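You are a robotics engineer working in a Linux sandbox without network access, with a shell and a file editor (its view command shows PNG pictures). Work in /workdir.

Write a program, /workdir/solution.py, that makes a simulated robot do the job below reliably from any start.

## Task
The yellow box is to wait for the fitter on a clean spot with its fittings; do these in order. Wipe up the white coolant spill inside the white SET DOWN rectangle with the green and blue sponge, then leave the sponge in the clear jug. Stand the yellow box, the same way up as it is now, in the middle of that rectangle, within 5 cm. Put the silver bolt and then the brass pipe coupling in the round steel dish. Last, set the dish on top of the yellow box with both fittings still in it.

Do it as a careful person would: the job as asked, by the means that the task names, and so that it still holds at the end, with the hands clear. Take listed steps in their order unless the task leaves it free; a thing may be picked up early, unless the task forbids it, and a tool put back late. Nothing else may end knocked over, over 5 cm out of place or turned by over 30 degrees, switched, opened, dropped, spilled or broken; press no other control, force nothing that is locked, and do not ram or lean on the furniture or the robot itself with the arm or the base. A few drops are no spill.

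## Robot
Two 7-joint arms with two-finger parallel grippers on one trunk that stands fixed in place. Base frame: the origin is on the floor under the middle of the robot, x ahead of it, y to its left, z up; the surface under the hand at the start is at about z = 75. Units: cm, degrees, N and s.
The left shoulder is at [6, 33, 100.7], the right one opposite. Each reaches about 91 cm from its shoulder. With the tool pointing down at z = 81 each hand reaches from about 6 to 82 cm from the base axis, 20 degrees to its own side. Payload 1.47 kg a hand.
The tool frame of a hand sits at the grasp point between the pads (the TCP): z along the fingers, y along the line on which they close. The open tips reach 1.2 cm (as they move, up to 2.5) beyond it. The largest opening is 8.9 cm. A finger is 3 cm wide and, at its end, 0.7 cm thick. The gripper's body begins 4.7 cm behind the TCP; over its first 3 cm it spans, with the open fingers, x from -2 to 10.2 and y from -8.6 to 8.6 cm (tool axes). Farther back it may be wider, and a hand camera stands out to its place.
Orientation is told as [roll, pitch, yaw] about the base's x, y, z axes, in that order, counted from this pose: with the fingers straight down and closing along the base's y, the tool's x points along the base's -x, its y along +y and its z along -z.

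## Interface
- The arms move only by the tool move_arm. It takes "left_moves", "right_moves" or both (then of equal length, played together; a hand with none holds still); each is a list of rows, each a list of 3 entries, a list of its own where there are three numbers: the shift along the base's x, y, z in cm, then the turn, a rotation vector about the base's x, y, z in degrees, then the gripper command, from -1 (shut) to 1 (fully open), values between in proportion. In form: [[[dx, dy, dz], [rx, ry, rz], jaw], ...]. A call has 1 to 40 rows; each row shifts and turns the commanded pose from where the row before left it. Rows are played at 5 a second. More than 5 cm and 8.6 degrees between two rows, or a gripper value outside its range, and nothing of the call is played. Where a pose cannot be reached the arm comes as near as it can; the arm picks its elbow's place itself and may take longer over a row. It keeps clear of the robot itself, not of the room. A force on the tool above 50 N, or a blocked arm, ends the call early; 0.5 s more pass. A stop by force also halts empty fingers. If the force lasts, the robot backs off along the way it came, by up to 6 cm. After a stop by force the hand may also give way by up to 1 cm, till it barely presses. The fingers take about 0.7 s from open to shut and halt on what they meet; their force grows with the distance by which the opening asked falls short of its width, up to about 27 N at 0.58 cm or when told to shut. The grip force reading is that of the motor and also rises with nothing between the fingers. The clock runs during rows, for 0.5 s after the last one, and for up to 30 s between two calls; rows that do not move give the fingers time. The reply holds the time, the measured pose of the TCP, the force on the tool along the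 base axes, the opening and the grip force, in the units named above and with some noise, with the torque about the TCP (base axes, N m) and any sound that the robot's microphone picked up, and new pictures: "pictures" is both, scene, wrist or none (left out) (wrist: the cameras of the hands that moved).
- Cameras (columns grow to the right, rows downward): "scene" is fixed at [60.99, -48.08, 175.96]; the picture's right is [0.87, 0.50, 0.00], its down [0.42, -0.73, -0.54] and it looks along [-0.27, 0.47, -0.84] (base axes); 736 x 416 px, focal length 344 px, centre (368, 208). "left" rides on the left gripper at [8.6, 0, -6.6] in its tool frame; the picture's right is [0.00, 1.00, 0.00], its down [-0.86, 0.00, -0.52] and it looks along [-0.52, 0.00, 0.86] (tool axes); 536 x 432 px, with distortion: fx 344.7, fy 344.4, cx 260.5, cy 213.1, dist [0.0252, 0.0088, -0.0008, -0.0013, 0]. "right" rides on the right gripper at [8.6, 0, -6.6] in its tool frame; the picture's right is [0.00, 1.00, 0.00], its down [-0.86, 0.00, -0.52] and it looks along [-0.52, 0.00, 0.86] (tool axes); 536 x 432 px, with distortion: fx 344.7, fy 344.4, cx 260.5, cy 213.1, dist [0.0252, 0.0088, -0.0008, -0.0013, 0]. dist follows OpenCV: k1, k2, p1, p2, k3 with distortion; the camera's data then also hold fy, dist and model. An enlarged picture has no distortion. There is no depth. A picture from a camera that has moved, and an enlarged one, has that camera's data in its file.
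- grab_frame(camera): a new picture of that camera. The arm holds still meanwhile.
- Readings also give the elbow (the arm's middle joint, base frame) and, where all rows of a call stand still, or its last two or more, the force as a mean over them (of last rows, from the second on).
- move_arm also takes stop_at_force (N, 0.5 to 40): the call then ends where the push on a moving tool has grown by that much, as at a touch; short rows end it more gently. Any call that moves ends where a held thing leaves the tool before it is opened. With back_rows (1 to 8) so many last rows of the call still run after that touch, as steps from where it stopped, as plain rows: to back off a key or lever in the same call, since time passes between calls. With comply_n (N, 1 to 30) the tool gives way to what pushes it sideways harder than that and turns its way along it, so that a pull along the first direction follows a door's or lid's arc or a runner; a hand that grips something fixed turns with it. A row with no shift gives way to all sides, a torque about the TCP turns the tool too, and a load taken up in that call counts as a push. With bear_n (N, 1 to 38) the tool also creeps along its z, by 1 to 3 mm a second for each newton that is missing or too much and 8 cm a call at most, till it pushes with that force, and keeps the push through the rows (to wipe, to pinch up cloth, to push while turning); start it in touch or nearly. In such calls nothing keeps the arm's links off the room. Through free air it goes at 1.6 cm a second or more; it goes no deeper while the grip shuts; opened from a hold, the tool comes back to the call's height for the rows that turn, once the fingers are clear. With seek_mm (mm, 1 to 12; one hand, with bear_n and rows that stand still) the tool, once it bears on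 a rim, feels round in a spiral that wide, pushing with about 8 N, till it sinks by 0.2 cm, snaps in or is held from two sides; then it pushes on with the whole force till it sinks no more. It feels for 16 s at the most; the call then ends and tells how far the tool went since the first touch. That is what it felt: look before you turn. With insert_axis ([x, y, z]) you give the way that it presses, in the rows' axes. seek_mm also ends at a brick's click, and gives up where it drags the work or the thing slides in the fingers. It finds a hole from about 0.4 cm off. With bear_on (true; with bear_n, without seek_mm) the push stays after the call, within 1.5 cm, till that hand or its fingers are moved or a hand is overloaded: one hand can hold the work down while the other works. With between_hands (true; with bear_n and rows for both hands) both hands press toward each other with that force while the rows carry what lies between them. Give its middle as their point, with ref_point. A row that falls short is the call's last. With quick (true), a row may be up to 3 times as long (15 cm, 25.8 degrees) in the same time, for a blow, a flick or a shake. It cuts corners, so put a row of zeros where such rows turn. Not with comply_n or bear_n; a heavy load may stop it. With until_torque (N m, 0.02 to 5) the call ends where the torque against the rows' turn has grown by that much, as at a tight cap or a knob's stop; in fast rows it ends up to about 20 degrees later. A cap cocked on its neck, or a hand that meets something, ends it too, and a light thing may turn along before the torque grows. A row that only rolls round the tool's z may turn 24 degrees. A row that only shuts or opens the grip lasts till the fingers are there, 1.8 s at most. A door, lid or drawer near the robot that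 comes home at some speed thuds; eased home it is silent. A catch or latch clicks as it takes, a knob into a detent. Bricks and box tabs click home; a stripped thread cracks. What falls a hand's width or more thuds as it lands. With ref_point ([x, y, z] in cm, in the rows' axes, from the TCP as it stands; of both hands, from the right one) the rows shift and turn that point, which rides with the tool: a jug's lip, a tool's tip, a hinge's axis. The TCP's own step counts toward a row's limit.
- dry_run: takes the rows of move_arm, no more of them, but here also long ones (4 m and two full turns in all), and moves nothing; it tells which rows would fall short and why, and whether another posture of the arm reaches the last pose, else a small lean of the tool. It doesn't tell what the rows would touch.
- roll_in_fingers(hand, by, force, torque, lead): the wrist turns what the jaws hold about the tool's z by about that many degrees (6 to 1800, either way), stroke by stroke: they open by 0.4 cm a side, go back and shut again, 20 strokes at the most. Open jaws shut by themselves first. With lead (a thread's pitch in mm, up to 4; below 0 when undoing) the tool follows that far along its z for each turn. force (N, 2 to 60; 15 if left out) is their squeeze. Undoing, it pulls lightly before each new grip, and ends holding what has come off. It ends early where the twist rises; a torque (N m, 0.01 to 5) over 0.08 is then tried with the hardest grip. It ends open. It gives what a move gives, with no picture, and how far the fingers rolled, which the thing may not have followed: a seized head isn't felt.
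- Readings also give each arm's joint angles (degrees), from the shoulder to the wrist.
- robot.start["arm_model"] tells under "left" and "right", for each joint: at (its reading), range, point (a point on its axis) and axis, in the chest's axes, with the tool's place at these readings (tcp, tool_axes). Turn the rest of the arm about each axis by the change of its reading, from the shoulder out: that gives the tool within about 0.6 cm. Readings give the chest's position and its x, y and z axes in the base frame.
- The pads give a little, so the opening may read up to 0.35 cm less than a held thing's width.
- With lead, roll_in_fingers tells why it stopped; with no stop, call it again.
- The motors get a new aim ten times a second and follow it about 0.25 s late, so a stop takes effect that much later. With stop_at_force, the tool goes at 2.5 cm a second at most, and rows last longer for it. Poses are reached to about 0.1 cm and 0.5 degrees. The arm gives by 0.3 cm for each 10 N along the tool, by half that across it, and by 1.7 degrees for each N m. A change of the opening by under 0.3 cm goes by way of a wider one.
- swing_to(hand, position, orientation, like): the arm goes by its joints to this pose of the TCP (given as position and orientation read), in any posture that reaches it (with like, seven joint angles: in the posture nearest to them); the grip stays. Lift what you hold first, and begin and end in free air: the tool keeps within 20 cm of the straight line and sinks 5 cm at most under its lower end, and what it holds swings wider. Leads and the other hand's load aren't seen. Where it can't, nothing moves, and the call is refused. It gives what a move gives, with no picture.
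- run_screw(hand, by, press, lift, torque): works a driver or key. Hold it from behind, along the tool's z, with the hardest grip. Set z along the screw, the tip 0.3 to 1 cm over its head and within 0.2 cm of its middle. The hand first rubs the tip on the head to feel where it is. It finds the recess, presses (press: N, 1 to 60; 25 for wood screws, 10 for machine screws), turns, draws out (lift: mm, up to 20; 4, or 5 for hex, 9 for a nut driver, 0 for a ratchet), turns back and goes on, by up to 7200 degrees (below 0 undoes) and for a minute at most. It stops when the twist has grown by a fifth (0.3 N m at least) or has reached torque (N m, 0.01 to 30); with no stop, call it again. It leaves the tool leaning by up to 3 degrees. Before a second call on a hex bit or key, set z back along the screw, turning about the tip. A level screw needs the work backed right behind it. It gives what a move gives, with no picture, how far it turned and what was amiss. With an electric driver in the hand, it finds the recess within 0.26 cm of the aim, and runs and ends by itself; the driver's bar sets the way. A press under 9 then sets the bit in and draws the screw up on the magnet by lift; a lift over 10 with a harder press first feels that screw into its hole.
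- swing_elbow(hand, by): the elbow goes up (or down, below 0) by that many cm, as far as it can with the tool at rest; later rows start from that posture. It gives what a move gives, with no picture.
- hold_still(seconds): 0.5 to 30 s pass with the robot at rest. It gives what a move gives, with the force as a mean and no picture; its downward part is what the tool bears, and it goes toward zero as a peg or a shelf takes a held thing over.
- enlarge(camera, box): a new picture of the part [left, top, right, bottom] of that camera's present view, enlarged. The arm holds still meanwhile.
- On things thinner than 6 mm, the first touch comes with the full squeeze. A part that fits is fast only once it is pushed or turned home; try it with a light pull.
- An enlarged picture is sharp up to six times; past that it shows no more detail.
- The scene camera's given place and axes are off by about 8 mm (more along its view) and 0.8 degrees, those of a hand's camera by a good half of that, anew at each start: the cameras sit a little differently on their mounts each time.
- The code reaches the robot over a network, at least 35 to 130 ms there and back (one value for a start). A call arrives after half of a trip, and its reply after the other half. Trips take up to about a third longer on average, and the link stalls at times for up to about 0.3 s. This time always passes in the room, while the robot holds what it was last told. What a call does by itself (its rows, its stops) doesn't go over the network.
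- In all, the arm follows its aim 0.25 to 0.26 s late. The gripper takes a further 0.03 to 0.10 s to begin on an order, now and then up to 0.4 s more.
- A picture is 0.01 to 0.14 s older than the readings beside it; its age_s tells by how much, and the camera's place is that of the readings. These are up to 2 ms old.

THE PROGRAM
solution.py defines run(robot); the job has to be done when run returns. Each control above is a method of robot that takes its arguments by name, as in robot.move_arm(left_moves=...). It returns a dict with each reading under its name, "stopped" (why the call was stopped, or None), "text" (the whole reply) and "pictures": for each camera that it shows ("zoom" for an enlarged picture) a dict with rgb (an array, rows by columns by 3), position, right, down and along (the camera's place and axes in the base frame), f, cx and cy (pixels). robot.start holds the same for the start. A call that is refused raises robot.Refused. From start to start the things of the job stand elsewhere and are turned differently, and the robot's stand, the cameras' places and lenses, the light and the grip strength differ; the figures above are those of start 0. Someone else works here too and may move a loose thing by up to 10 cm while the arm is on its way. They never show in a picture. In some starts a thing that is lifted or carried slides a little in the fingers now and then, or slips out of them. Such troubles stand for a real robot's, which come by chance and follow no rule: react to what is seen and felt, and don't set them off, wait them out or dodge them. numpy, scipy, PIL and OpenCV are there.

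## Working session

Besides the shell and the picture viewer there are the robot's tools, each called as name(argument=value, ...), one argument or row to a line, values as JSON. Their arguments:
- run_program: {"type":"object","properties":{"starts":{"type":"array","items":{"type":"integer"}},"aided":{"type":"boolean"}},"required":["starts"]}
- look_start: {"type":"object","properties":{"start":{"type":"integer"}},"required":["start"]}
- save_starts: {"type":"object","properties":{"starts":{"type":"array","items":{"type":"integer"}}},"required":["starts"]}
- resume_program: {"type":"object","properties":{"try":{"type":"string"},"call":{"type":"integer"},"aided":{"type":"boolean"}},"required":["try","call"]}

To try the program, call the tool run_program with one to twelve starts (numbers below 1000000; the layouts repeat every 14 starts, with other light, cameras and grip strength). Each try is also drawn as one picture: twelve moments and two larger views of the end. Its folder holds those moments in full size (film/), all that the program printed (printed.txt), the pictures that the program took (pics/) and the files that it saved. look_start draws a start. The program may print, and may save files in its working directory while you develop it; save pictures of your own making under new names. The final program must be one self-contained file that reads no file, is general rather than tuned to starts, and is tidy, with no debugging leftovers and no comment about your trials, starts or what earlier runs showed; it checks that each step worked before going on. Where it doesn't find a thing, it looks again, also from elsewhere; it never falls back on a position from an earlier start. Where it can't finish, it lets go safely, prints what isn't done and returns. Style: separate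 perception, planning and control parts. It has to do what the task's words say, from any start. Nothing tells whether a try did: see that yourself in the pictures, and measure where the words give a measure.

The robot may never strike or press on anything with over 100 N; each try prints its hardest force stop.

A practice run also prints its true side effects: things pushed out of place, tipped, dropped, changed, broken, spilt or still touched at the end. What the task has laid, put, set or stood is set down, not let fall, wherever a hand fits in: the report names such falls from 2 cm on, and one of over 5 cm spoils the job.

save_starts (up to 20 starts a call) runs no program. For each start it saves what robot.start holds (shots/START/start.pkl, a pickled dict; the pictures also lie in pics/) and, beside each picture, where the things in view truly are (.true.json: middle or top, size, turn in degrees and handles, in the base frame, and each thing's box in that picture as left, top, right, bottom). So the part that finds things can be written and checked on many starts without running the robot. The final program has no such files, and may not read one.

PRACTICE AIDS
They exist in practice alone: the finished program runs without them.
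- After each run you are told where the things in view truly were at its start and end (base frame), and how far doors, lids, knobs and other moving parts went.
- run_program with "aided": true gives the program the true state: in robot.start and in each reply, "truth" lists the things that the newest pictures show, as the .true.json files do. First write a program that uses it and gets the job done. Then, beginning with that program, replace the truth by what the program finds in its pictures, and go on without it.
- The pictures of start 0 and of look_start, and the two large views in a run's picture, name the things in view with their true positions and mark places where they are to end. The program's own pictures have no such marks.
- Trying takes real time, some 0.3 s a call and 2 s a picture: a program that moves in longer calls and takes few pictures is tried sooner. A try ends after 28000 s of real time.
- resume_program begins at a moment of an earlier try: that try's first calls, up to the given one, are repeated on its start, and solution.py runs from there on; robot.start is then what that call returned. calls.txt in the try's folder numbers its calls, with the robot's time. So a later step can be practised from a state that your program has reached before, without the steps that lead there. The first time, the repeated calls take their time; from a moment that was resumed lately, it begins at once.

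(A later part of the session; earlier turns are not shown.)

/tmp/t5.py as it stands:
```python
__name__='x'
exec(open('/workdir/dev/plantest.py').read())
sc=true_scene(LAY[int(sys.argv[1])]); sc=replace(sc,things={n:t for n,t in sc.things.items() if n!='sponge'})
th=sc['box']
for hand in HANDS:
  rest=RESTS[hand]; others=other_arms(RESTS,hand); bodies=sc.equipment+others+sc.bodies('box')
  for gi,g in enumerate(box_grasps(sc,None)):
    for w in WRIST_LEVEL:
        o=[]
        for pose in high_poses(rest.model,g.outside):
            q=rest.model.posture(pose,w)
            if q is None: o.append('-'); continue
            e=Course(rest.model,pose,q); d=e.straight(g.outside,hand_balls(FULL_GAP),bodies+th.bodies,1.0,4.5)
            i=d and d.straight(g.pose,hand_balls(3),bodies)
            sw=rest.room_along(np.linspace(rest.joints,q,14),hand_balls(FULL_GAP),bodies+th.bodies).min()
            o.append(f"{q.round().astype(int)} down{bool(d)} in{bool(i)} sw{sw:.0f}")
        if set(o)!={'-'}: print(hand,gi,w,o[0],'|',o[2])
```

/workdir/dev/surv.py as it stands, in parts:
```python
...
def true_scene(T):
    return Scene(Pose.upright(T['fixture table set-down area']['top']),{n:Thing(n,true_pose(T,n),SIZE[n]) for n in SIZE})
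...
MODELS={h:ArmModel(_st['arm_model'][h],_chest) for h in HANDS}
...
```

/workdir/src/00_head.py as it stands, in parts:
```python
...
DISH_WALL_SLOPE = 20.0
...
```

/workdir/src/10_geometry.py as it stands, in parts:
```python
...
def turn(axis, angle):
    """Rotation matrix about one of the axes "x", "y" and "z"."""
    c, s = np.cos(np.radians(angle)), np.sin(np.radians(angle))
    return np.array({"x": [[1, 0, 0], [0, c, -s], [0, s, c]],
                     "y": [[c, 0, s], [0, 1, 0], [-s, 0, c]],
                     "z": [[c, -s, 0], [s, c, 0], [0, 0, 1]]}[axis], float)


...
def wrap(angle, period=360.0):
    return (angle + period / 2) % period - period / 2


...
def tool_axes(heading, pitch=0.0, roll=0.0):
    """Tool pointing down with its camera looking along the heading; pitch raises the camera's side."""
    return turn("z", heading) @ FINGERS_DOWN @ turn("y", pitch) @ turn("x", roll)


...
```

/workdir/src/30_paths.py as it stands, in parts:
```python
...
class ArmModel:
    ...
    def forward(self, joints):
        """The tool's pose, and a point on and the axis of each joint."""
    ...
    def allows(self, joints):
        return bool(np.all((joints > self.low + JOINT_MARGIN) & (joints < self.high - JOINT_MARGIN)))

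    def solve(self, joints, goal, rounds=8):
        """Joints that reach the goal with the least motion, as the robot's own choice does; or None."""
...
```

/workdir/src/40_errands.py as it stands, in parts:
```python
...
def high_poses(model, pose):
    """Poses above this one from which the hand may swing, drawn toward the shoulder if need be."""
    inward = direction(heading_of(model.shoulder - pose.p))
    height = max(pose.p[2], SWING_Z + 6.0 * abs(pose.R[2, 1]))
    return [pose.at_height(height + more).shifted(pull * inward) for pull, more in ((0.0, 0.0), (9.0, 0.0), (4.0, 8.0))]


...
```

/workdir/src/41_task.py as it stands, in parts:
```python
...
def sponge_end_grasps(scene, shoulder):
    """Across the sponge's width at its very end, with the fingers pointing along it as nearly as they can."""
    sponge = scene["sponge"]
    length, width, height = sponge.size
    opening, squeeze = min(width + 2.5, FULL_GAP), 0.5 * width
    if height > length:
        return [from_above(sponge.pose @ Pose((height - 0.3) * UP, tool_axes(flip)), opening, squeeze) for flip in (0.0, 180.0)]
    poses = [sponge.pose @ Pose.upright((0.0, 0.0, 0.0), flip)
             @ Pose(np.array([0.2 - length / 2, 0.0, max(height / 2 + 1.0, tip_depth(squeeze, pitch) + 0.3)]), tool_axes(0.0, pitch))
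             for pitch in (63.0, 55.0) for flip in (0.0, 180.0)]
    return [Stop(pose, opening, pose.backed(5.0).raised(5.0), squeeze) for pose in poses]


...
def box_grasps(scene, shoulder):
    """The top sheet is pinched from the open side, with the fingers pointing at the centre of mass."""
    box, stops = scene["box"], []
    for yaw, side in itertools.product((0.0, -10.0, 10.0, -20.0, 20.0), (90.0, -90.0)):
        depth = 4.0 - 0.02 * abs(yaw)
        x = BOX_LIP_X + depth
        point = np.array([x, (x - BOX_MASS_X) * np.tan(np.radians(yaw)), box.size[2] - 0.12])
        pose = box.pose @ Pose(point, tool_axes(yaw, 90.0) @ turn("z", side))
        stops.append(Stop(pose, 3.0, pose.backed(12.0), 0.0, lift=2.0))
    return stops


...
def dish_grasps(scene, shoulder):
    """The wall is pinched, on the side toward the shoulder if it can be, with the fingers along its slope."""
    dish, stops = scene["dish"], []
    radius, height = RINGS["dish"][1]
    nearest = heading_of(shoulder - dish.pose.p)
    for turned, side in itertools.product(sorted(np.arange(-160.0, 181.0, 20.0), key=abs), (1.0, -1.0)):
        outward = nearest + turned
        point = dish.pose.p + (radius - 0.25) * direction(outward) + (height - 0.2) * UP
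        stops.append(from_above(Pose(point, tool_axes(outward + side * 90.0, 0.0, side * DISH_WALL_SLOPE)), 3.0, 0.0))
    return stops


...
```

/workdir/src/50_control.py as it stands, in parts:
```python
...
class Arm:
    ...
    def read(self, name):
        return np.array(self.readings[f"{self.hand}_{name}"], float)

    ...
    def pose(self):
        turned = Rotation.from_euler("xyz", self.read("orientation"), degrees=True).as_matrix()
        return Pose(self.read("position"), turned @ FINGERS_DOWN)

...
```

```bash
cd /workdir && ls dev && cat > /tmp/t6.py <<'EOF'
__name__='x'
exec(open('/workdir/dev/plantest.py').read())
m=MODELS['right']
t,P,A=m.forward(np.zeros(7)); print(P,A,t.p,t.R)
sc=true_scene(LAY[2])
g=box_grasps(sc,None)[0]; print(g.pose.p,g.pose.R,g.outside.p)
rng=np.random.default_rng(0)
for gi in (0,1):
  g=box_grasps(sc,None)[gi]
  for goal in (g.pose,g.outside,high_poses(m,g.outside)[0]):
    sols=[]
    for i in range(200):
        q=m.solve(rng.uniform(m.low,m.high)*[.5,.5,.3,1,1,1,1],goal,40)
        if q is not None:
            q=wrap(q)
            if m.allows(q) and m.forward(q)[1][3][2]>110: sols.append(q)
    print(gi,goal.p,len(sols)); 
    for q in sorted(sols,key=lambda q:abs(q[2]))[:6]: print('   ',q.round(),m.forward(q)[1][4].round())
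EOF
python3 /tmp/t6.py
```

```text
e1.py
e2.py
e3.py
e4.py
e5.py
grid.py
kin.py
layouts.pkl
load.py
mk.sh
mont.py
plantest.py
spy.py
surv.py
xlib.py
[[  5.99 -32.99 100.7 ]
 [  5.99 -32.99 100.7 ]
 [  5.99 -33.   130.  ]
 [ 11.24 -32.99 130.  ]
 [  3.49 -32.99 164.24]
 [  3.49 -32.99 164.24]
 [ -4.12 -32.99 173.94]] [[ 0.  0.  1.]
 [ 0.  1.  0.]
 [ 0. -0.  1.]
 [ 0.  1.  0.]
 [-0. -0.  1.]
 [ 0.  1. -0.]
 [-0.  0.  1.]] [ -4.12 -32.99 188.92] [[-1. -0. -0.]
 [ 0. -1.  0.]
 [-0.  0.  1.]]
[ 59.7  -25.7   96.48] [[-0.  0. -1.]
 [ 1.  0.  0.]
 [ 0. -1. -0.]] [ 71.7  -25.7   96.48]
0 [ 59.7  -25.7   96.48] 0
0 [ 71.7  -25.7   96.48] 0
0 [ 71.7 -25.7 112. ] 0
1 [ 59.7  -25.7   96.48] 0
1 [ 71.7  -25.7   96.48] 0
1 [ 71.7 -25.7 112. ] 0
```

```bash
cd /workdir && python3 - <<'EOF'
p='/workdir/src/41_task.py'; s=open(p).read()
s=s.replace("np.array([0.2 - length / 2, 0.0,","np.array([length / 2 - 0.2, 0.0,")
s=s.replace('tool_axes(yaw, 90.0) @ turn("z", side)','tool_axes(yaw, -90.0) @ turn("z", side)')
s=s.replace("0.0, side * DISH_WALL_SLOPE)","0.0, -side * DISH_WALL_SLOPE)")
open(p,'w').write(s)
EOF
python3 /tmp/t5.py 2 | cut -c1-200 | head -60
```

```text
left 0 (-120.0, 50.0) [  73   33   -1   82  -97   73 -154] downTrue inTrue sw4 | [  75   21   -2   87  -95   73 -161] downTrue inTrue sw2
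left 0 (0.0, -20.0) - | -
left 0 (60.0, -40.0) - | -
left 1 (-120.0, 50.0) [ 73  33  -1  82 -97  73  26] downTrue inTrue sw4 | [ 75  21  -2  87 -95  73  19] downTrue inTrue sw1
left 1 (0.0, -20.0) - | -
left 1 (60.0, -40.0) - | -
left 2 (-120.0, 50.0) [  69   21   -2   99 -107   62 -146] downTrue inTrue sw9 | [  71    9   -2  103 -103   61 -155] downTrue inTrue sw5
left 2 (0.0, -20.0) [ 91  54 -31  64 100 -54  26] downTrue inFalse sw4 | [ 97  42 -35  70 102 -54  19] downTrue inFalse sw2
left 2 (-60.0, -40.0) [ 55  56  39  61  54 -81  17] downTrue inFalse sw3 | [ 54  42  38  70  62 -81  14] downTrue inFalse sw3
left 2 (60.0, -40.0) [ 75  50   0  64  79 -66  27] downTrue inFalse sw4 | [ 77  37  -2  71  83 -66  20] downTrue inFalse sw3
left 3 (-120.0, 50.0) [  69   21   -2   99 -107   62   34] downTrue inTrue sw8 | [  71    9   -2  103 -103   61   25] downTrue inTrue sw2
left 3 (0.0, -20.0) [  91   54  -31   63  100  -54 -154] downTrue inFalse sw4 | [  97   42  -35   70  102  -54 -161] downTrue inFalse sw2
left 3 (-60.0, -40.0) [  55   56   39   61   54  -81 -163] downTrue inFalse sw3 | [  54   42   38   70   62  -81 -166] downTrue inFalse sw0
left 3 (60.0, -40.0) [  75   50    0   64   79  -66 -153] downTrue inFalse sw4 | [  77   37   -2   71   83  -66 -160] downTrue inFalse sw2
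left 4 (-120.0, 50.0) [  75   50   -1   56  -91   85 -165] downTrue inTrue sw-1 | [  77   37   -2   65  -90   85 -168] downTrue inTrue sw-3
left 5 (-120.0, 50.0) [ 75  50  -1  56 -91  85  15] downTrue inTrue sw-1 | [ 77  37  -2  65 -90  85  12] downTrue inTrue sw-3
left 6 (-120.0, 50.0) [  64   12   -2  110 -120   50 -137] downTrue inTrue sw11 | [  65    0   -3  113 -113   47 -148] downTrue inTrue sw9
left 6 (0.0, -20.0) [ 91  36 -27  97  69 -51  54] downTrue inTrue sw11 | [ 98  23 -31 101  74 -50  41] downTrue inTrue sw9
left 6 (-60.0, -40.0) [ 75  34  -6  96  64 -59  48] downTrue inTrue sw11 | [ 69  22   5  99  68 -60  35] downTrue inTrue sw9
left 6 (60.0, -40.0) [ 70  34   2  95  62 -61  46] downTrue inTrue sw11 | [ 72  21   1  99  69 -59  36] downTrue inTrue sw9
left 7 (-120.0, 50.0) [  64   12   -2  110 -120   50   43] downTrue inTrue sw10 | [  65    0   -3  113 -113   47   32] downTrue inTrue sw5
left 7 (0.0, -20.0) [  91   36  -27   97   69  -51 -126] downTrue inTrue sw10 | [  98   24  -31  100   75  -50 -139] downTrue inTrue sw5
left 7 (-60.0, -40.0) [  75   34   -6   96   64  -59 -132] downTrue inTrue sw9 | [  69   22    5   99   68  -60 -145] downTrue inTrue sw5
left 7 (60.0, -40.0) [  70   34    2   95   62  -61 -134] downTrue inTrue sw8 | [  72   21    1   99   69  -59 -144] downTrue inTrue sw5
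left 8 (-120.0, 50.0) - | -
left 9 (-120.0, 50.0) - | -
right 0 (-120.0, 50.0) [  20  -46   -7  159 -148   29   56] downTrue inTrue sw3 | [  16  -59   -8  156 -126   15   30] downTrue inTrue sw4
right 0 (0.0, -20.0) [  36  -19   -6  168   34  -64 -109] downFalse inFalse sw10 | [  35  -42    6  164   59  -47 -134] downFalse inFalse sw15
right 0 (-60.0, -40.0) [  8 -21  18 169  29 -60 -99] downFalse inFalse sw10 | [ -4 -54  24 171  23 -28 -91] downFalse inFalse sw16
right 0 (60.0, -40.0) [  25  -20    3  169   32  -63 -105] downFalse inFalse sw10 | [  30  -42    9  165   57  -45 -130] downFalse inFalse sw16
right 1 (-120.0, 50.0) [  20  -46   -7  159 -148   29 -124] downTrue inTrue sw4 | [  16  -59   -8  156 -126   15 -150] downTrue inTrue sw5
right 1 (0.0, -20.0) [ 36 -19  -6 168  34 -64  71] downFalse inFalse sw10 | [ 35 -42   6 164  59 -47  46] downFalse inFalse sw15
right 1 (-60.0, -40.0) [  8 -21  18 169  29 -60  81] downFalse inFalse sw10 | [ -4 -54  24 171  23 -28  89] downFalse inFalse sw16
right 1 (60.0, -40.0) [ 25 -20   3 169  32 -63  75] downFalse inFalse sw10 | [ 30 -42   9 165  57 -45  50] downFalse inFalse sw16
right 2 (-120.0, 50.0) [  35  -41   -5  160 -121   50   38] downTrue inTrue sw8 | [  39  -57   -6  158 -106   48   16] downTrue inTrue sw10
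right 2 (0.0, -20.0) [  60   -9  -14  157   59  -74 -118] downTrue inTrue sw10 | [  59  -26   -5  152   72  -71 -141] downFalse inFalse sw10
right 2 (-60.0, -40.0) [  25   -9   19  158   59  -70 -114] downFalse inFalse sw10 | [  47  -26    5  153   74  -66 -139] downFalse inFalse sw13
right 2 (60.0, -40.0) [  41   -8    3  157   59  -72 -116] downFalse inFalse sw10 | [  48  -26    4  153   73  -67 -139] downFalse inFalse sw12
right 3 (-120.0, 50.0) [  35  -41   -5  160 -121   50 -142] downTrue inTrue sw9 | [  39  -57   -6  158 -106   48 -164] downTrue inTrue sw10
right 3 (0.0, -20.0) [ 60  -9 -14 157  59 -74  62] downTrue inTrue sw10 | [ 59 -26  -5 152  72 -71  39] downFalse inFalse sw10
right 3 (-60.0, -40.0) [ 25  -9  19 158  59 -70  66] downFalse inFalse sw10 | [ 47 -26   5 153  74 -66  41] downFalse inFalse sw13
right 3 (60.0, -40.0) [ 42  -8   3 157  59 -72  64] downFalse inFalse sw10 | [ 48 -26   4 153  73 -67  41] downFalse inFalse sw12
right 4 (120.0, 50.0) [ -2 -47   7 158 163  23 111] downFalse inFalse sw12 | [  2 -58   9 152 146   6 132] downFalse inFalse sw16
right 4 (0.0, -20.0) [ -5 -23   2 172 -16 -60 -81] downFalse inFalse sw10 | [ -1 -51  -9 171 -32 -32 -69] downFalse inFalse sw13
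right 4 (-60.0, -40.0) [ -3 -24   0 172 -15 -59 -82] downFalse inFalse sw10 | [ -5 -50  -7 170 -37 -33 -64] downFalse inFalse sw12
right 4 (60.0, -40.0) [  8 -24  -9 172 -12 -59 -88] downFalse inFalse sw10 | [ 15 -54 -10 173  -2 -29 -96] downFalse inFalse sw16
right 5 (120.0, 50.0) [ -2 -47   7 158 163  23 -69] downFalse inFalse sw12 | [  2 -58   9 152 146   6 -48] downFalse inFalse sw16
right 5 (0.0, -20.0) [ -5 -23   2 172 -16 -60  99] downFalse inFalse sw10 | [ -1 -51  -9 171 -32 -32 111] downFalse inFalse sw10
right 5 (-60.0, -40.0) [ -3 -24   0 172 -15 -59  98] downFalse inFalse sw10 | [ -5 -50  -7 170 -37 -33 116] downFalse inFalse sw9
right 5 (60.0, -40.0) [  8 -24  -9 172 -12 -59  92] downFalse inFalse sw10 | [ 15 -54 -10 173  -2 -29  84] downFalse inFalse sw15
right 6 (-120.0, 50.0) [  47  -29   -3  153 -106   70   36] downTrue inTrue sw11 | [ 51 -44  -3 151 -98  71  19] downTrue inTrue sw9
right 6 (0.0, -20.0) [  70    4  -19  143   75  -79 -122] downTrue inTrue sw9 | [  72  -12  -14  140   80  -82 -141] downTrue inTrue sw14
right 6 (-60.0, -40.0) [ -11    8   64  142   72  -86 -125] downFalse inFalse sw10 | [  15  -15   38  140   86  -71 -139] downFalse inFalse sw16
right 6 (60.0, -40.0) [  51    3    1  143   74  -80 -123] downFalse inFalse sw10 | [  57  -11    0  140   82  -80 -141] downTrue inTrue sw15
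right 7 (-120.0, 50.0) [  47  -29   -3  153 -106   70 -144] downTrue inTrue sw11 | [  51  -44   -3  151  -98   71 -161] downTrue inTrue sw9
right 7 (0.0, -20.0) [ 70   4 -19 143  75 -79  58] downTrue inTrue sw9 | [ 72 -12 -14 140  80 -82  39] downTrue inTrue sw14
right 7 (-60.0, -40.0) [-11   8  64 142  72 -86  55] downFalse inFalse sw10 | [ 15 -15  38 140  86 -71  41] downFalse inFalse sw16
right 7 (60.0, -40.0) [ 51   3   1 143  74 -80  57] downFalse inFalse sw10 | [ 57 -11   0 140  82 -80  39] downTrue inTrue sw15
right 8 (120.0, 50.0) [-15 -46   6 161 129  40 138] downTrue inTrue sw11 | [-17 -61   8 159 110  35 165] downTrue inTrue sw14
right 8 (0.0, -20.0) [-40 -14  13 163 -51 -72 -64] downFalse inFalse sw7 | [-39 -33   1 157 -70 -64 -39] downFalse inFalse sw2
```

```bash
cd /workdir && sed -i 's/^WRIST_LEVEL = .*/WRIST_LEVEL = ((-120.0, 50.0), (120.0, 50.0))/' src/40_errands.py && timeout 570 python3 dev/plantest.py | cut -c1-190
```

```text
0 [61. 12.] {'sponge': (48.0, 9.0, 56), 'box': (57.0, -31.0, 0), 'jug': (44.0, 38.0, 76), 'dish': (32.0, -25.0, 119), 'bolt': (36.0, 12.0, -127), 'coupling': (51.0, -6.0, -65)}
   wipe: left [48.  9. 78.] tilt0 hd56 q[ 29  19   0 125   0  35 -95] -> [64.  4. 78.] tilt0 hd0 rows2 top81 room 6.0/1.9 t0.1
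   stow: left [59.  4. 78.] tilt63 hd180 q[  36   34    1  119 -129   44  156] -> [43. 38. 87.] tilt15 hd-140 rows19 top105 room 2.7/2.1 t0.2
   box: right [ 54. -30.  96.] tilt90 hd-110 q[  35   -4  -14  156 -136   70   70] -> [58. 13. 96.] tilt90 hd-102 rows20 top100 room 4.6/1.2 t0.3
   bolt: left [36. 12. 78.] tilt0 hd-127 q[ 35   2   0 152   0  26  88] -> [ 30. -23.  78.] tilt0 hd-127 rows10 top84 room 8.8/1.7 t0.1
   coupling: right [51. -6. 78.] tilt12 hd115 q[ 32  21  -1 128  -3  19  99] -> [ 34. -26.  78.] tilt12 hd-125 rows17 top85 room 1.9/1.9 t0.1
   dish: right [ 27. -20.  79.] tilt20 hd-133 q[ 45 -21  -4 173 -42  33  31] -> [ 55.  14. 100.] tilt20 hd-113 rows24 top105 room 1.1/1.1 t1.1
1 [66. 12.] {'sponge': (69.0, -11.0, 119), 'box': (62.0, -37.0, 0), 'jug': (37.0, 13.0, -91), 'dish': (38.0, -37.0, 120), 'bolt': (43.0, -18.0, -61), 'coupling': (52.0, -17.0, -149)}
   wipe: right [ 69. -11.  78.] tilt35 hd119 q[ 34  53  -7  74 -35  59 110] -> [69.  4. 78.] tilt35 hd-150 rows4 top81 room 3.4/1.5 t2.9
   stow: left [65.  2. 78.] tilt63 hd-150 q[ 53  51 -14  91 -75  51 134] -> [37. 13. 87.] tilt15 hd-120 rows19 top105 room 2.6/1.1 t0.2
   box: right [ 60. -36.  96.] tilt90 hd-100 q[  15    0  -14  150 -167   61   84] -> [63. 12. 96.] tilt90 hd-92 rows22 top100 room 5.1/1.3 t0.3
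   bolt: right [ 43. -18.  78.] tilt0 hd-61 q[ 21   8   0 144   0  28 -98] -> [ 40. -35.  78.] tilt0 hd-61 rows6 top84 room 3.5/1.8 t0.0
   coupling: right [ 52. -17.  78.] tilt0 hd-149 q[ 19  21   0 124   0  35 -12] -> [ 37. -37.  78.] tilt0 hd-59 rows13 top84 room 9.1/1.8 t0.0
   dish: right [ 35. -30.  79.] tilt20 hd-157 q[ 18 -12  -4 165 -44  30  29] -> [ 60.  12. 100.] tilt20 hd-97 rows26 top105 room 1.7/1.7 t0.1
2 [66. 22.] {'sponge': (52.0, 27.0, 69), 'box': (62.0, -26.0, 0), 'jug': (37.0, 15.0, 88), 'dish': (40.0, -29.0, 54), 'bolt': (39.0, -8.0, 178), 'coupling': (48.0, -8.0, 98)}
   wipe: left [52. 27. 78.] tilt0 hd69 q[   7   17    0  130    0   34 -104] -> [69.  7. 78.] tilt0 hd30 rows2 top81 room 4.2/3.5 t0.2
   stow: left [65.  5. 78.] tilt63 hd-150 q[ 51  48 -14  96 -80  50 137] -> [37. 15. 87.] tilt15 hd-120 rows19 top105 room 3.1/2.1 t0.2
   box: right [ 60. -26.  96.] tilt90 hd-90 q[  39    2  -27  149 -166   61   84] -> [64. 22. 96.] tilt90 hd-98 rows20 top98 room 5.3/2.8 t0.1
   bolt: right [39. -8. 78.] tilt0 hd178 q[ 38  10   0 141   0  29  40] -> [ 40. -32.  78.] tilt0 hd178 rows8 top84 room 6.1/1.8 t0.0
   coupling: right [48. -8. 78.] tilt12 hd98 q[ 34  17  -3 134 -13  18 125] -> [ 40. -27.  78.] tilt12 hd8 rows37 top87 room 7.5/1.8 t0.2
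   dish: right [ 38. -22.  79.] tilt20 hd-164 q[ 33   0  -6 151 -33  37  39] -> [ 60.  18. 100.] tilt20 hd-64 rows25 top105 room 1.2/1.2 t0.7
3 [66. 12.] {'sponge': (50.0, 4.0, 42), 'box': (62.0, -33.0, 0), 'jug': (43.0, 23.0, 132), 'dish': (38.0, -28.0, -116), 'bolt': (46.0, -13.0, 125), 'coupling': (36.0, 5.0, 143)}
   wipe: left [50.  4. 78.] tilt0 hd42 q[  33   26    0  114    0   39 -105] -> [64.  4. 78.] tilt0 hd0 rows1 top81 room 6.3/2.6 t0.1
   stow: left [59.  4. 78.] tilt63 hd180 q[  36   34    1  119 -129   44  156] -> [42. 23. 87.] tilt15 hd160 rows19 top105 room 3.0/0.9 t0.2
   box: right [ 60. -32.  96.] tilt90 hd-100 q[  21    1  -13  150 -160   62   80] -> [64. 13. 96.] tilt90 hd-100 rows18 top98 room 5.1/1.5 t0.1
   bolt: right [ 46. -13.  78.] tilt0 hd125 q[ 26  15   0 134   0  31  81] -> [ 36. -30.  78.] tilt0 hd125 rows8 top87 room 4.5/2.6 t0.0
   coupling: left [35.  5. 78.] tilt12 hd143 q[ 53  10  -4 139 -19  35  28] -> [ 40. -28.  78.] tilt12 hd-67 rows20 top85 room 7.7/1.7 t0.1
   dish: right [ 34. -23.  79.] tilt20 hd-142 q[ 32 -11  -4 164 -44  30  29] -> [ 60.  13. 100.] tilt20 hd-102 rows24 top105 room 1.8/1.8 t0.2
4 [66. 17.] {'sponge': (57.0, -8.0, 82), 'box': (62.0, -32.0, 0), 'jug': (42.0, 35.0, -111), 'dish': (42.0, -44.0, 105), 'bolt': (35.0, -3.0, -116), 'coupling': (34.0, 7.0, 5)}
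   wipe: left [57. -8. 78.] tilt0 hd-98 q[ 39  47   0  78   0  54 120] -> [64.  9. 78.] tilt0 hd-0 rows1 top81 room 5.4/3.7 t3.1
   stow: left [59.  9. 78.] tilt63 hd180 q[  23   31    9  125 -137   46  158] -> [42. 34. 87.] tilt15 hd-140 rows19 top105 room 3.0/1.1 t0.2
   box: right [ 60. -31.  96.] tilt90 hd-100 q[  23    1  -13  149 -157   62   79] -> [63. 18. 96.] tilt90 hd-100 rows20 top98 room 5.1/3.2 t0.1
   bolt: right [35. -3. 78.] tilt0 hd-116 q[ 46  10   0 141   0  29 -18] -> [ 45. -45.  78.] tilt0 hd-116 rows12 top84 room 6.0/2.0 t0.1
   coupling: right [34.  7. 78.] tilt0 hd5 q[  55   21    0  125    0   34 -130] -> [ 41. -43.  78.] tilt0 hd65 rows38 top84 room 9.4/1.7 t0.3
   dish: right [ 43. -37.  79.] tilt20 hd173 q[  9   5  -7 146 -32  38  36] -> [ 60.  16. 100.] tilt20 hd-87 rows28 top105 room 1.2/1.2 t0.6
5 [61. 22.] {'sponge': (56.0, -9.0, 1), 'box': (57.0, -27.0, 0), 'jug': (32.0, 20.0, -103), 'dish': (32.0, -24.0, 90), 'bolt': (28.0, -8.0, 27), 'coupling': (47.0, -6.0, 84)}
   wipe: NONE t0.0
   box: right [ 54. -25.  96.] tilt90 hd-110 q[  42   -1  -14  153 -128   72   68] -> [58. 22. 96.] tilt90 hd-110 rows19 top98 room 4.6/1.4 t0.3
   bolt: right [28. -8. 78.] tilt0 hd27 q[  48   -1    0  156    0   25 -159] -> [ 30. -21.  78.] tilt0 hd27 rows46 top84 room 3.6/1.7 t0.1
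   coupling: right [47. -6. 78.] tilt0 hd84 q[ 33  21   0 124   0  35 129] -> [ 32. -25.  78.] tilt0 hd-156 rows16 top84 room 9.2/1.7 t0.2
   dish: right [ 28. -18.  79.] tilt20 hd-150 q[ 51 -11  -5 163 -34  39  44] -> [ 55.  20. 100.] tilt20 hd-90 rows25 top105 room 1.2/1.2 t1.1
6 [61. 12.] {'sponge': (52.0, -6.0, 149), 'box': (57.0, -36.0, 0), 'jug': (44.0, 36.0, 159), 'dish': (33.0, -38.0, -78), 'bolt': (43.0, -12.0, -98), 'coupling': (54.0, -15.0, 16)}
   wipe: right [52. -6. 78.] tilt20 hd149 q[ 41  24  -7 121 -31  31  93] -> [59.  4. 78.] tilt20 hd180 rows1 top81 room 3.4/2.2 t2.1
   stow: left [54.  4. 78.] tilt63 hd180 q[  39   29    3  128 -126   48  158] -> [44. 37. 87.] tilt15 hd160 rows16 top101 room 3.0/1.5 t0.1
   box: left [ 54. -35.  96.] tilt90 hd-100 q[  68   64   -4   53 -104   59 -148] -> [60. 12. 96.] tilt90 hd-92 rows22 top100 room 5.1/1.2 t2.5
   bolt: right [ 43. -12.  78.] tilt0 hd-98 q[ 29  11   0 139   0  29 -53] -> [ 36. -39.  78.] tilt0 hd-98 rows8 top84 room 4.6/2.0 t0.0
   coupling: right [ 54. -15.  78.] tilt0 hd-164 q[ 20  25   0 119   0  37   4] -> [ 32. -38.  78.] tilt0 hd-104 rows9 top84 room 7.0/1.7 t0.0
   dish: right [ 31. -45.  79.] tilt20 hd-21 q[-42 -11   5 163  34  38 136] -> [ 61.   5. 100.] tilt20 hd-21 rows54 top105 room 1.5/1.5 t1.5
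7 [56. 12.] {'sponge': (59.0, -2.0, 117), 'box': (52.0, -35.0, 0), 'jug': (29.0, 15.0, -15), 'dish': (32.0, -35.0, -147), 'bolt': (48.0, -10.0, 41), 'coupling': (30.0, -20.0, -3)}
   wipe: right [59. -2. 78.] tilt20 hd117 q[ 39  43  -4  87 -21  55 112] -> [54.  4. 78.] tilt20 hd-150 rows4 top81 room 2.2/2.2 t1.0
   stow: left [50.  2. 78.] tilt63 hd-150 q[ 65  37 -10 114 -76  60 147] -> [28. 15. 87.] tilt15 hd160 rows20 top105 room 3.0/1.9 t0.4
   box: NONE t3.0
   bolt: right [ 48. -10.  78.] tilt0 hd41 q[ 29  20   0 126   0  34 168] -> [ 30. -33.  78.] tilt0 hd41 rows8 top84 room 4.3/1.6 t0.0
   coupling: right [ 31. -20.  78.] tilt12 hd-3 q[  36   -9   -3  161  -17   36 -129] -> [ 34. -36.  78.] tilt12 hd-123 rows19 top87 room 3.6/1.5 t0.1
   dish: right [ 28. -41.  79.] tilt20 hd146 q[-34 -24   5 175  41  34 -32] -> [ 53.   5. 100.] tilt20 hd146 rows27 top105 room 1.7/1.7 t0.8
8 [66. 17.] {'sponge': (58.0, 27.0, 34), 'box': (62.0, -29.0, 0), 'jug': (40.0, 37.0, 135), 'dish': (44.0, -33.0, 88), 'bolt': (58.0, -10.0, 57), 'coupling': (37.0, -12.0, 117)}
   wipe: left [58. 27. 78.] tilt0 hd34 q[   6   26    0  115    0   39 -140] -> [64.  9. 78.] tilt0 hd0 rows1 top81 room 6.8/3.7 t0.1
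   stow: left [59.  9. 78.] tilt63 hd180 q[  23   31    9  125 -137   46  158] -> [40. 38. 87.] tilt15 hd160 rows19 top105 room 3.0/1.1 t0.2
   box: right [ 60. -28.  96.] tilt90 hd-100 q[  27    2  -12  148 -152   63   77] -> [63. 18. 96.] tilt90 hd-100 rows21 top100 room 5.1/2.5 t0.1
   bolt: right [ 58. -10.  78.] tilt0 hd57 q[ 24  33   0 104   0  43 147] -> [ 41. -32.  78.] tilt0 hd57 rows8 top84 room 9.2/2.0 t0.0
   coupling: right [ 37. -12.  78.] tilt0 hd117 q[ 35   5   0 149   0  27  98] -> [ 45. -34.  78.] tilt0 hd57 rows9 top84 room 7.1/1.7 t0.0
   dish: right [ 40. -39.  79.] tilt20 hd150 q[-22  -2   5 156  44  29 -26] -> [ 63.  10. 100.] tilt20 hd150 rows28 top105 room 1.6/1.6 t0.4
9 [66. 17.] {'sponge': (63.0, -1.0, 29), 'box': (62.0, -32.0, 0), 'jug': (40.0, 31.0, 155), 'dish': (37.0, -40.0, -1), 'bolt': (49.0, -24.0, 12), 'coupling': (52.0, -1.0, 113)}
   wipe: right [63. -1. 78.] tilt35 hd-151 q[ 31  38  -2 114  -4  -7   5] -> [69.  9. 78.] tilt35 hd180 rows6 top81 room 4.0/3.4 t2.6
   stow: left [64.  9. 78.] tilt63 hd180 q[  24   36    5  115 -138   40  156] -> [39. 31. 87.] tilt15 hd160 rows19 top105 room 3.0/2.0 t0.1
   box: right [ 60. -31.  96.] tilt90 hd-100 q[  22    1  -13  150 -159   62   80] -> [64. 18. 96.] tilt90 hd-108 rows20 top98 room 5.1/1.5 t0.2
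   bolt: right [ 49. -24.  78.] tilt0 hd-168 q[ 11  14   0 135   0  31  -1] -> [ 37. -37.  78.] tilt0 hd-168 rows6 top84 room 8.7/1.8 t0.0
   coupling: right [52. -1. 78.] tilt12 hd113 q[ 37  26  -1 119  -5  23 107] -> [ 38. -42.  78.] tilt12 hd-157 rows12 top85 room 3.5/1.7 t0.1
   dish: right [ 31. -43.  79.] tilt20 hd117 q[-40 -20  17 173  60  25 -16] -> [ 60.  13. 100.] tilt20 hd117 rows31 top105 room 1.6/1.6 t0.2
10 [56. 22.] {'sponge': (58.0, -4.0, 11), 'box': (52.0, -23.0, 0), 'jug': (29.0, 24.0, 57), 'dish': (29.0, -10.0, -141), 'bolt': (48.0, 2.0, 147), 'coupling': (36.0, 9.0, -39)}
   wipe: NONE t0.0
   box: left [ 50. -23.  96.] tilt90 hd-90 q[  74   42   -6   90 -101   72 -136] -> [54. 22. 96.] tilt90 hd-82 rows21 top100 room 5.3/1.4 t0.6
   bolt: left [48.  1. 78.] tilt12 hd147 q[ 44  27  -3 114 -16  42  20] -> [ 28. -12.  78.] tilt12 hd147 rows8 top85 room 2.4/1.8 t0.0
   coupling: left [36.  9. 78.] tilt0 hd141 q[ 39   6   0 147   0  27   0] -> [30. -9. 78.] tilt0 hd141 rows6 top84 room 4.7/1.7 t0.0
   dish: right [23. -6. 79.] tilt20 hd-125 q[ 72  -2  -6 154 -34  37  40] -> [ 50.  21. 100.] tilt20 hd-85 rows22 top105 room 1.7/1.7 t0.3
11 [61. 17.] {'sponge': (61.0, 2.0, 122), 'box': (63.0, -20.0, 0), 'jug': (31.0, 25.0, 28), 'dish': (38.0, -38.0, -144), 'bolt': (40.0, -9.0, 60), 'coupling': (44.0, 8.0, -34)}
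   wipe: left [61.  2. 78.] tilt0 hd-58 q[ 29  44   0  84   0  52 151] -> [64.  9. 78.] tilt0 hd30 rows4 top81 room 4.4/1.9 t0.1
   stow: left [60.  7. 78.] tilt63 hd-150 q[ 52  41 -12 108 -84  52 144] -> [31. 25. 87.] tilt15 hd-160 rows15 top101 room 1.9/1.5 t0.0
   box: right [ 60. -20.  96.] tilt90 hd-90 q[  31    5  -11  145 -157   61   79] -> [59. 17. 96.] tilt90 hd-90 rows16 top98 room 5.3/1.7 t0.0
   bolt: right [40. -9. 78.] tilt0 hd60 q[ 35  10   0 142   0  29 155] -> [ 35. -37.  78.] tilt0 hd60 rows8 top84 room 10.8/1.6 t0.0
   coupling: right [44.  8. 78.] tilt0 hd-34 q[ 47  31   0 108   0  41 -99] -> [ 39. -39.  78.] tilt0 hd-124 rows12 top84 room 3.5/1.7 t0.2
   dish: right [ 33. -44.  79.] tilt20 hd140 q[-34 -11   5 165  44  30 -29] -> [ 57.  11. 100.] tilt20 hd140 rows29 top105 room 1.5/1.5 t1.0
12 [66. 17.] {'sponge': (54.0, -13.0, 5), 'box': (62.0, -32.0, 0), 'jug': (36.0, 34.0, -4), 'dish': (36.0, -39.0, 7), 'bolt': (46.0, -24.0, -32), 'coupling': (40.0, -10.0, 111)}
   wipe: left [ 54. -13.  78.] tilt35 hd-175 q[ 59  42 -11  97 -47  30  95] -> [64.  9. 78.] tilt35 hd180 rows1 top81 room 0.8/0.8 t3.5
   stow: left [59.  9. 78.] tilt63 hd180 q[  23   31    9  125 -137   46  158] -> [35. 34. 87.] tilt15 hd180 rows18 top105 room 3.0/2.1 t0.1
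   box: right [ 60. -31.  96.] tilt90 hd-100 q[  22    1  -13  150 -158   62   80] -> [64. 18. 96.] tilt90 hd-100 rows20 top98 room 5.1/3.0 t0.1
   bolt: right [ 46. -24.  78.] tilt0 hd-32 q[  13    9    0  143    0   28 -135] -> [ 37. -37.  78.] tilt0 hd-32 rows4 top84 room 4.5/1.6 t0.0
   coupling: right [ 40. -10.  78.] tilt0 hd111 q[ 34  10   0 141   0  29 103] -> [ 35. -40.  78.] tilt0 hd141 rows9 top84 room 9.4/1.6 t0.0
   dish: right [ 31. -45.  79.] tilt20 hd138 q[-37 -15   4 168  44  31 -30] -> [ 62.  11. 100.] tilt20 hd138 rows31 top105 room 1.3/1.3 t1.0
13 [61. 17.] {'sponge': (57.0, -11.0, 37), 'box': (57.0, -31.0, 0), 'jug': (34.0, 39.0, -157), 'dish': (33.0, -41.0, -174), 'bolt': (31.0, -13.0, 61), 'coupling': (28.0, 17.0, 85)}
   wipe: left [ 57. -11.  78.] tilt20 hd-143 q[33 61  3 53 17 73 65] -> [59.  9. 78.] tilt20 hd-0 rows1 top81 room 1.2/1.2 t1.0
   stow: left [54.  9. 78.] tilt63 hd180 q[  27   26   10  134 -135   50  161] -> [34. 39. 87.] tilt15 hd-160 rows19 top105 room 3.0/2.1 t0.1
   box: right [ 54. -29.  96.] tilt90 hd-110 q[  37   -4  -14  156 -134   71   70] -> [58. 19. 96.] tilt90 hd-110 rows20 top98 room 4.6/3.0 t0.1
   bolt: right [ 31. -13.  78.] tilt0 hd61 q[ 38  -4   0 160   0  24 157] -> [ 31. -40.  78.] tilt0 hd61 rows8 top84 room 10.8/2.0 t0.0
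   coupling: right [28. 17. 78.] tilt0 hd85 q[ 66  30   0 110   0  40 161] -> [ 34. -42.  78.] tilt0 hd55 rows15 top84 room 9.0/1.7 t0.3
   dish: right [ 30. -47.  79.] tilt20 hd154 q[-50 -10  10 162  35  39 -44] -> [ 59.  10. 100.] tilt20 hd154 rows31 top105 room 1.5/1.5 t1.6
```

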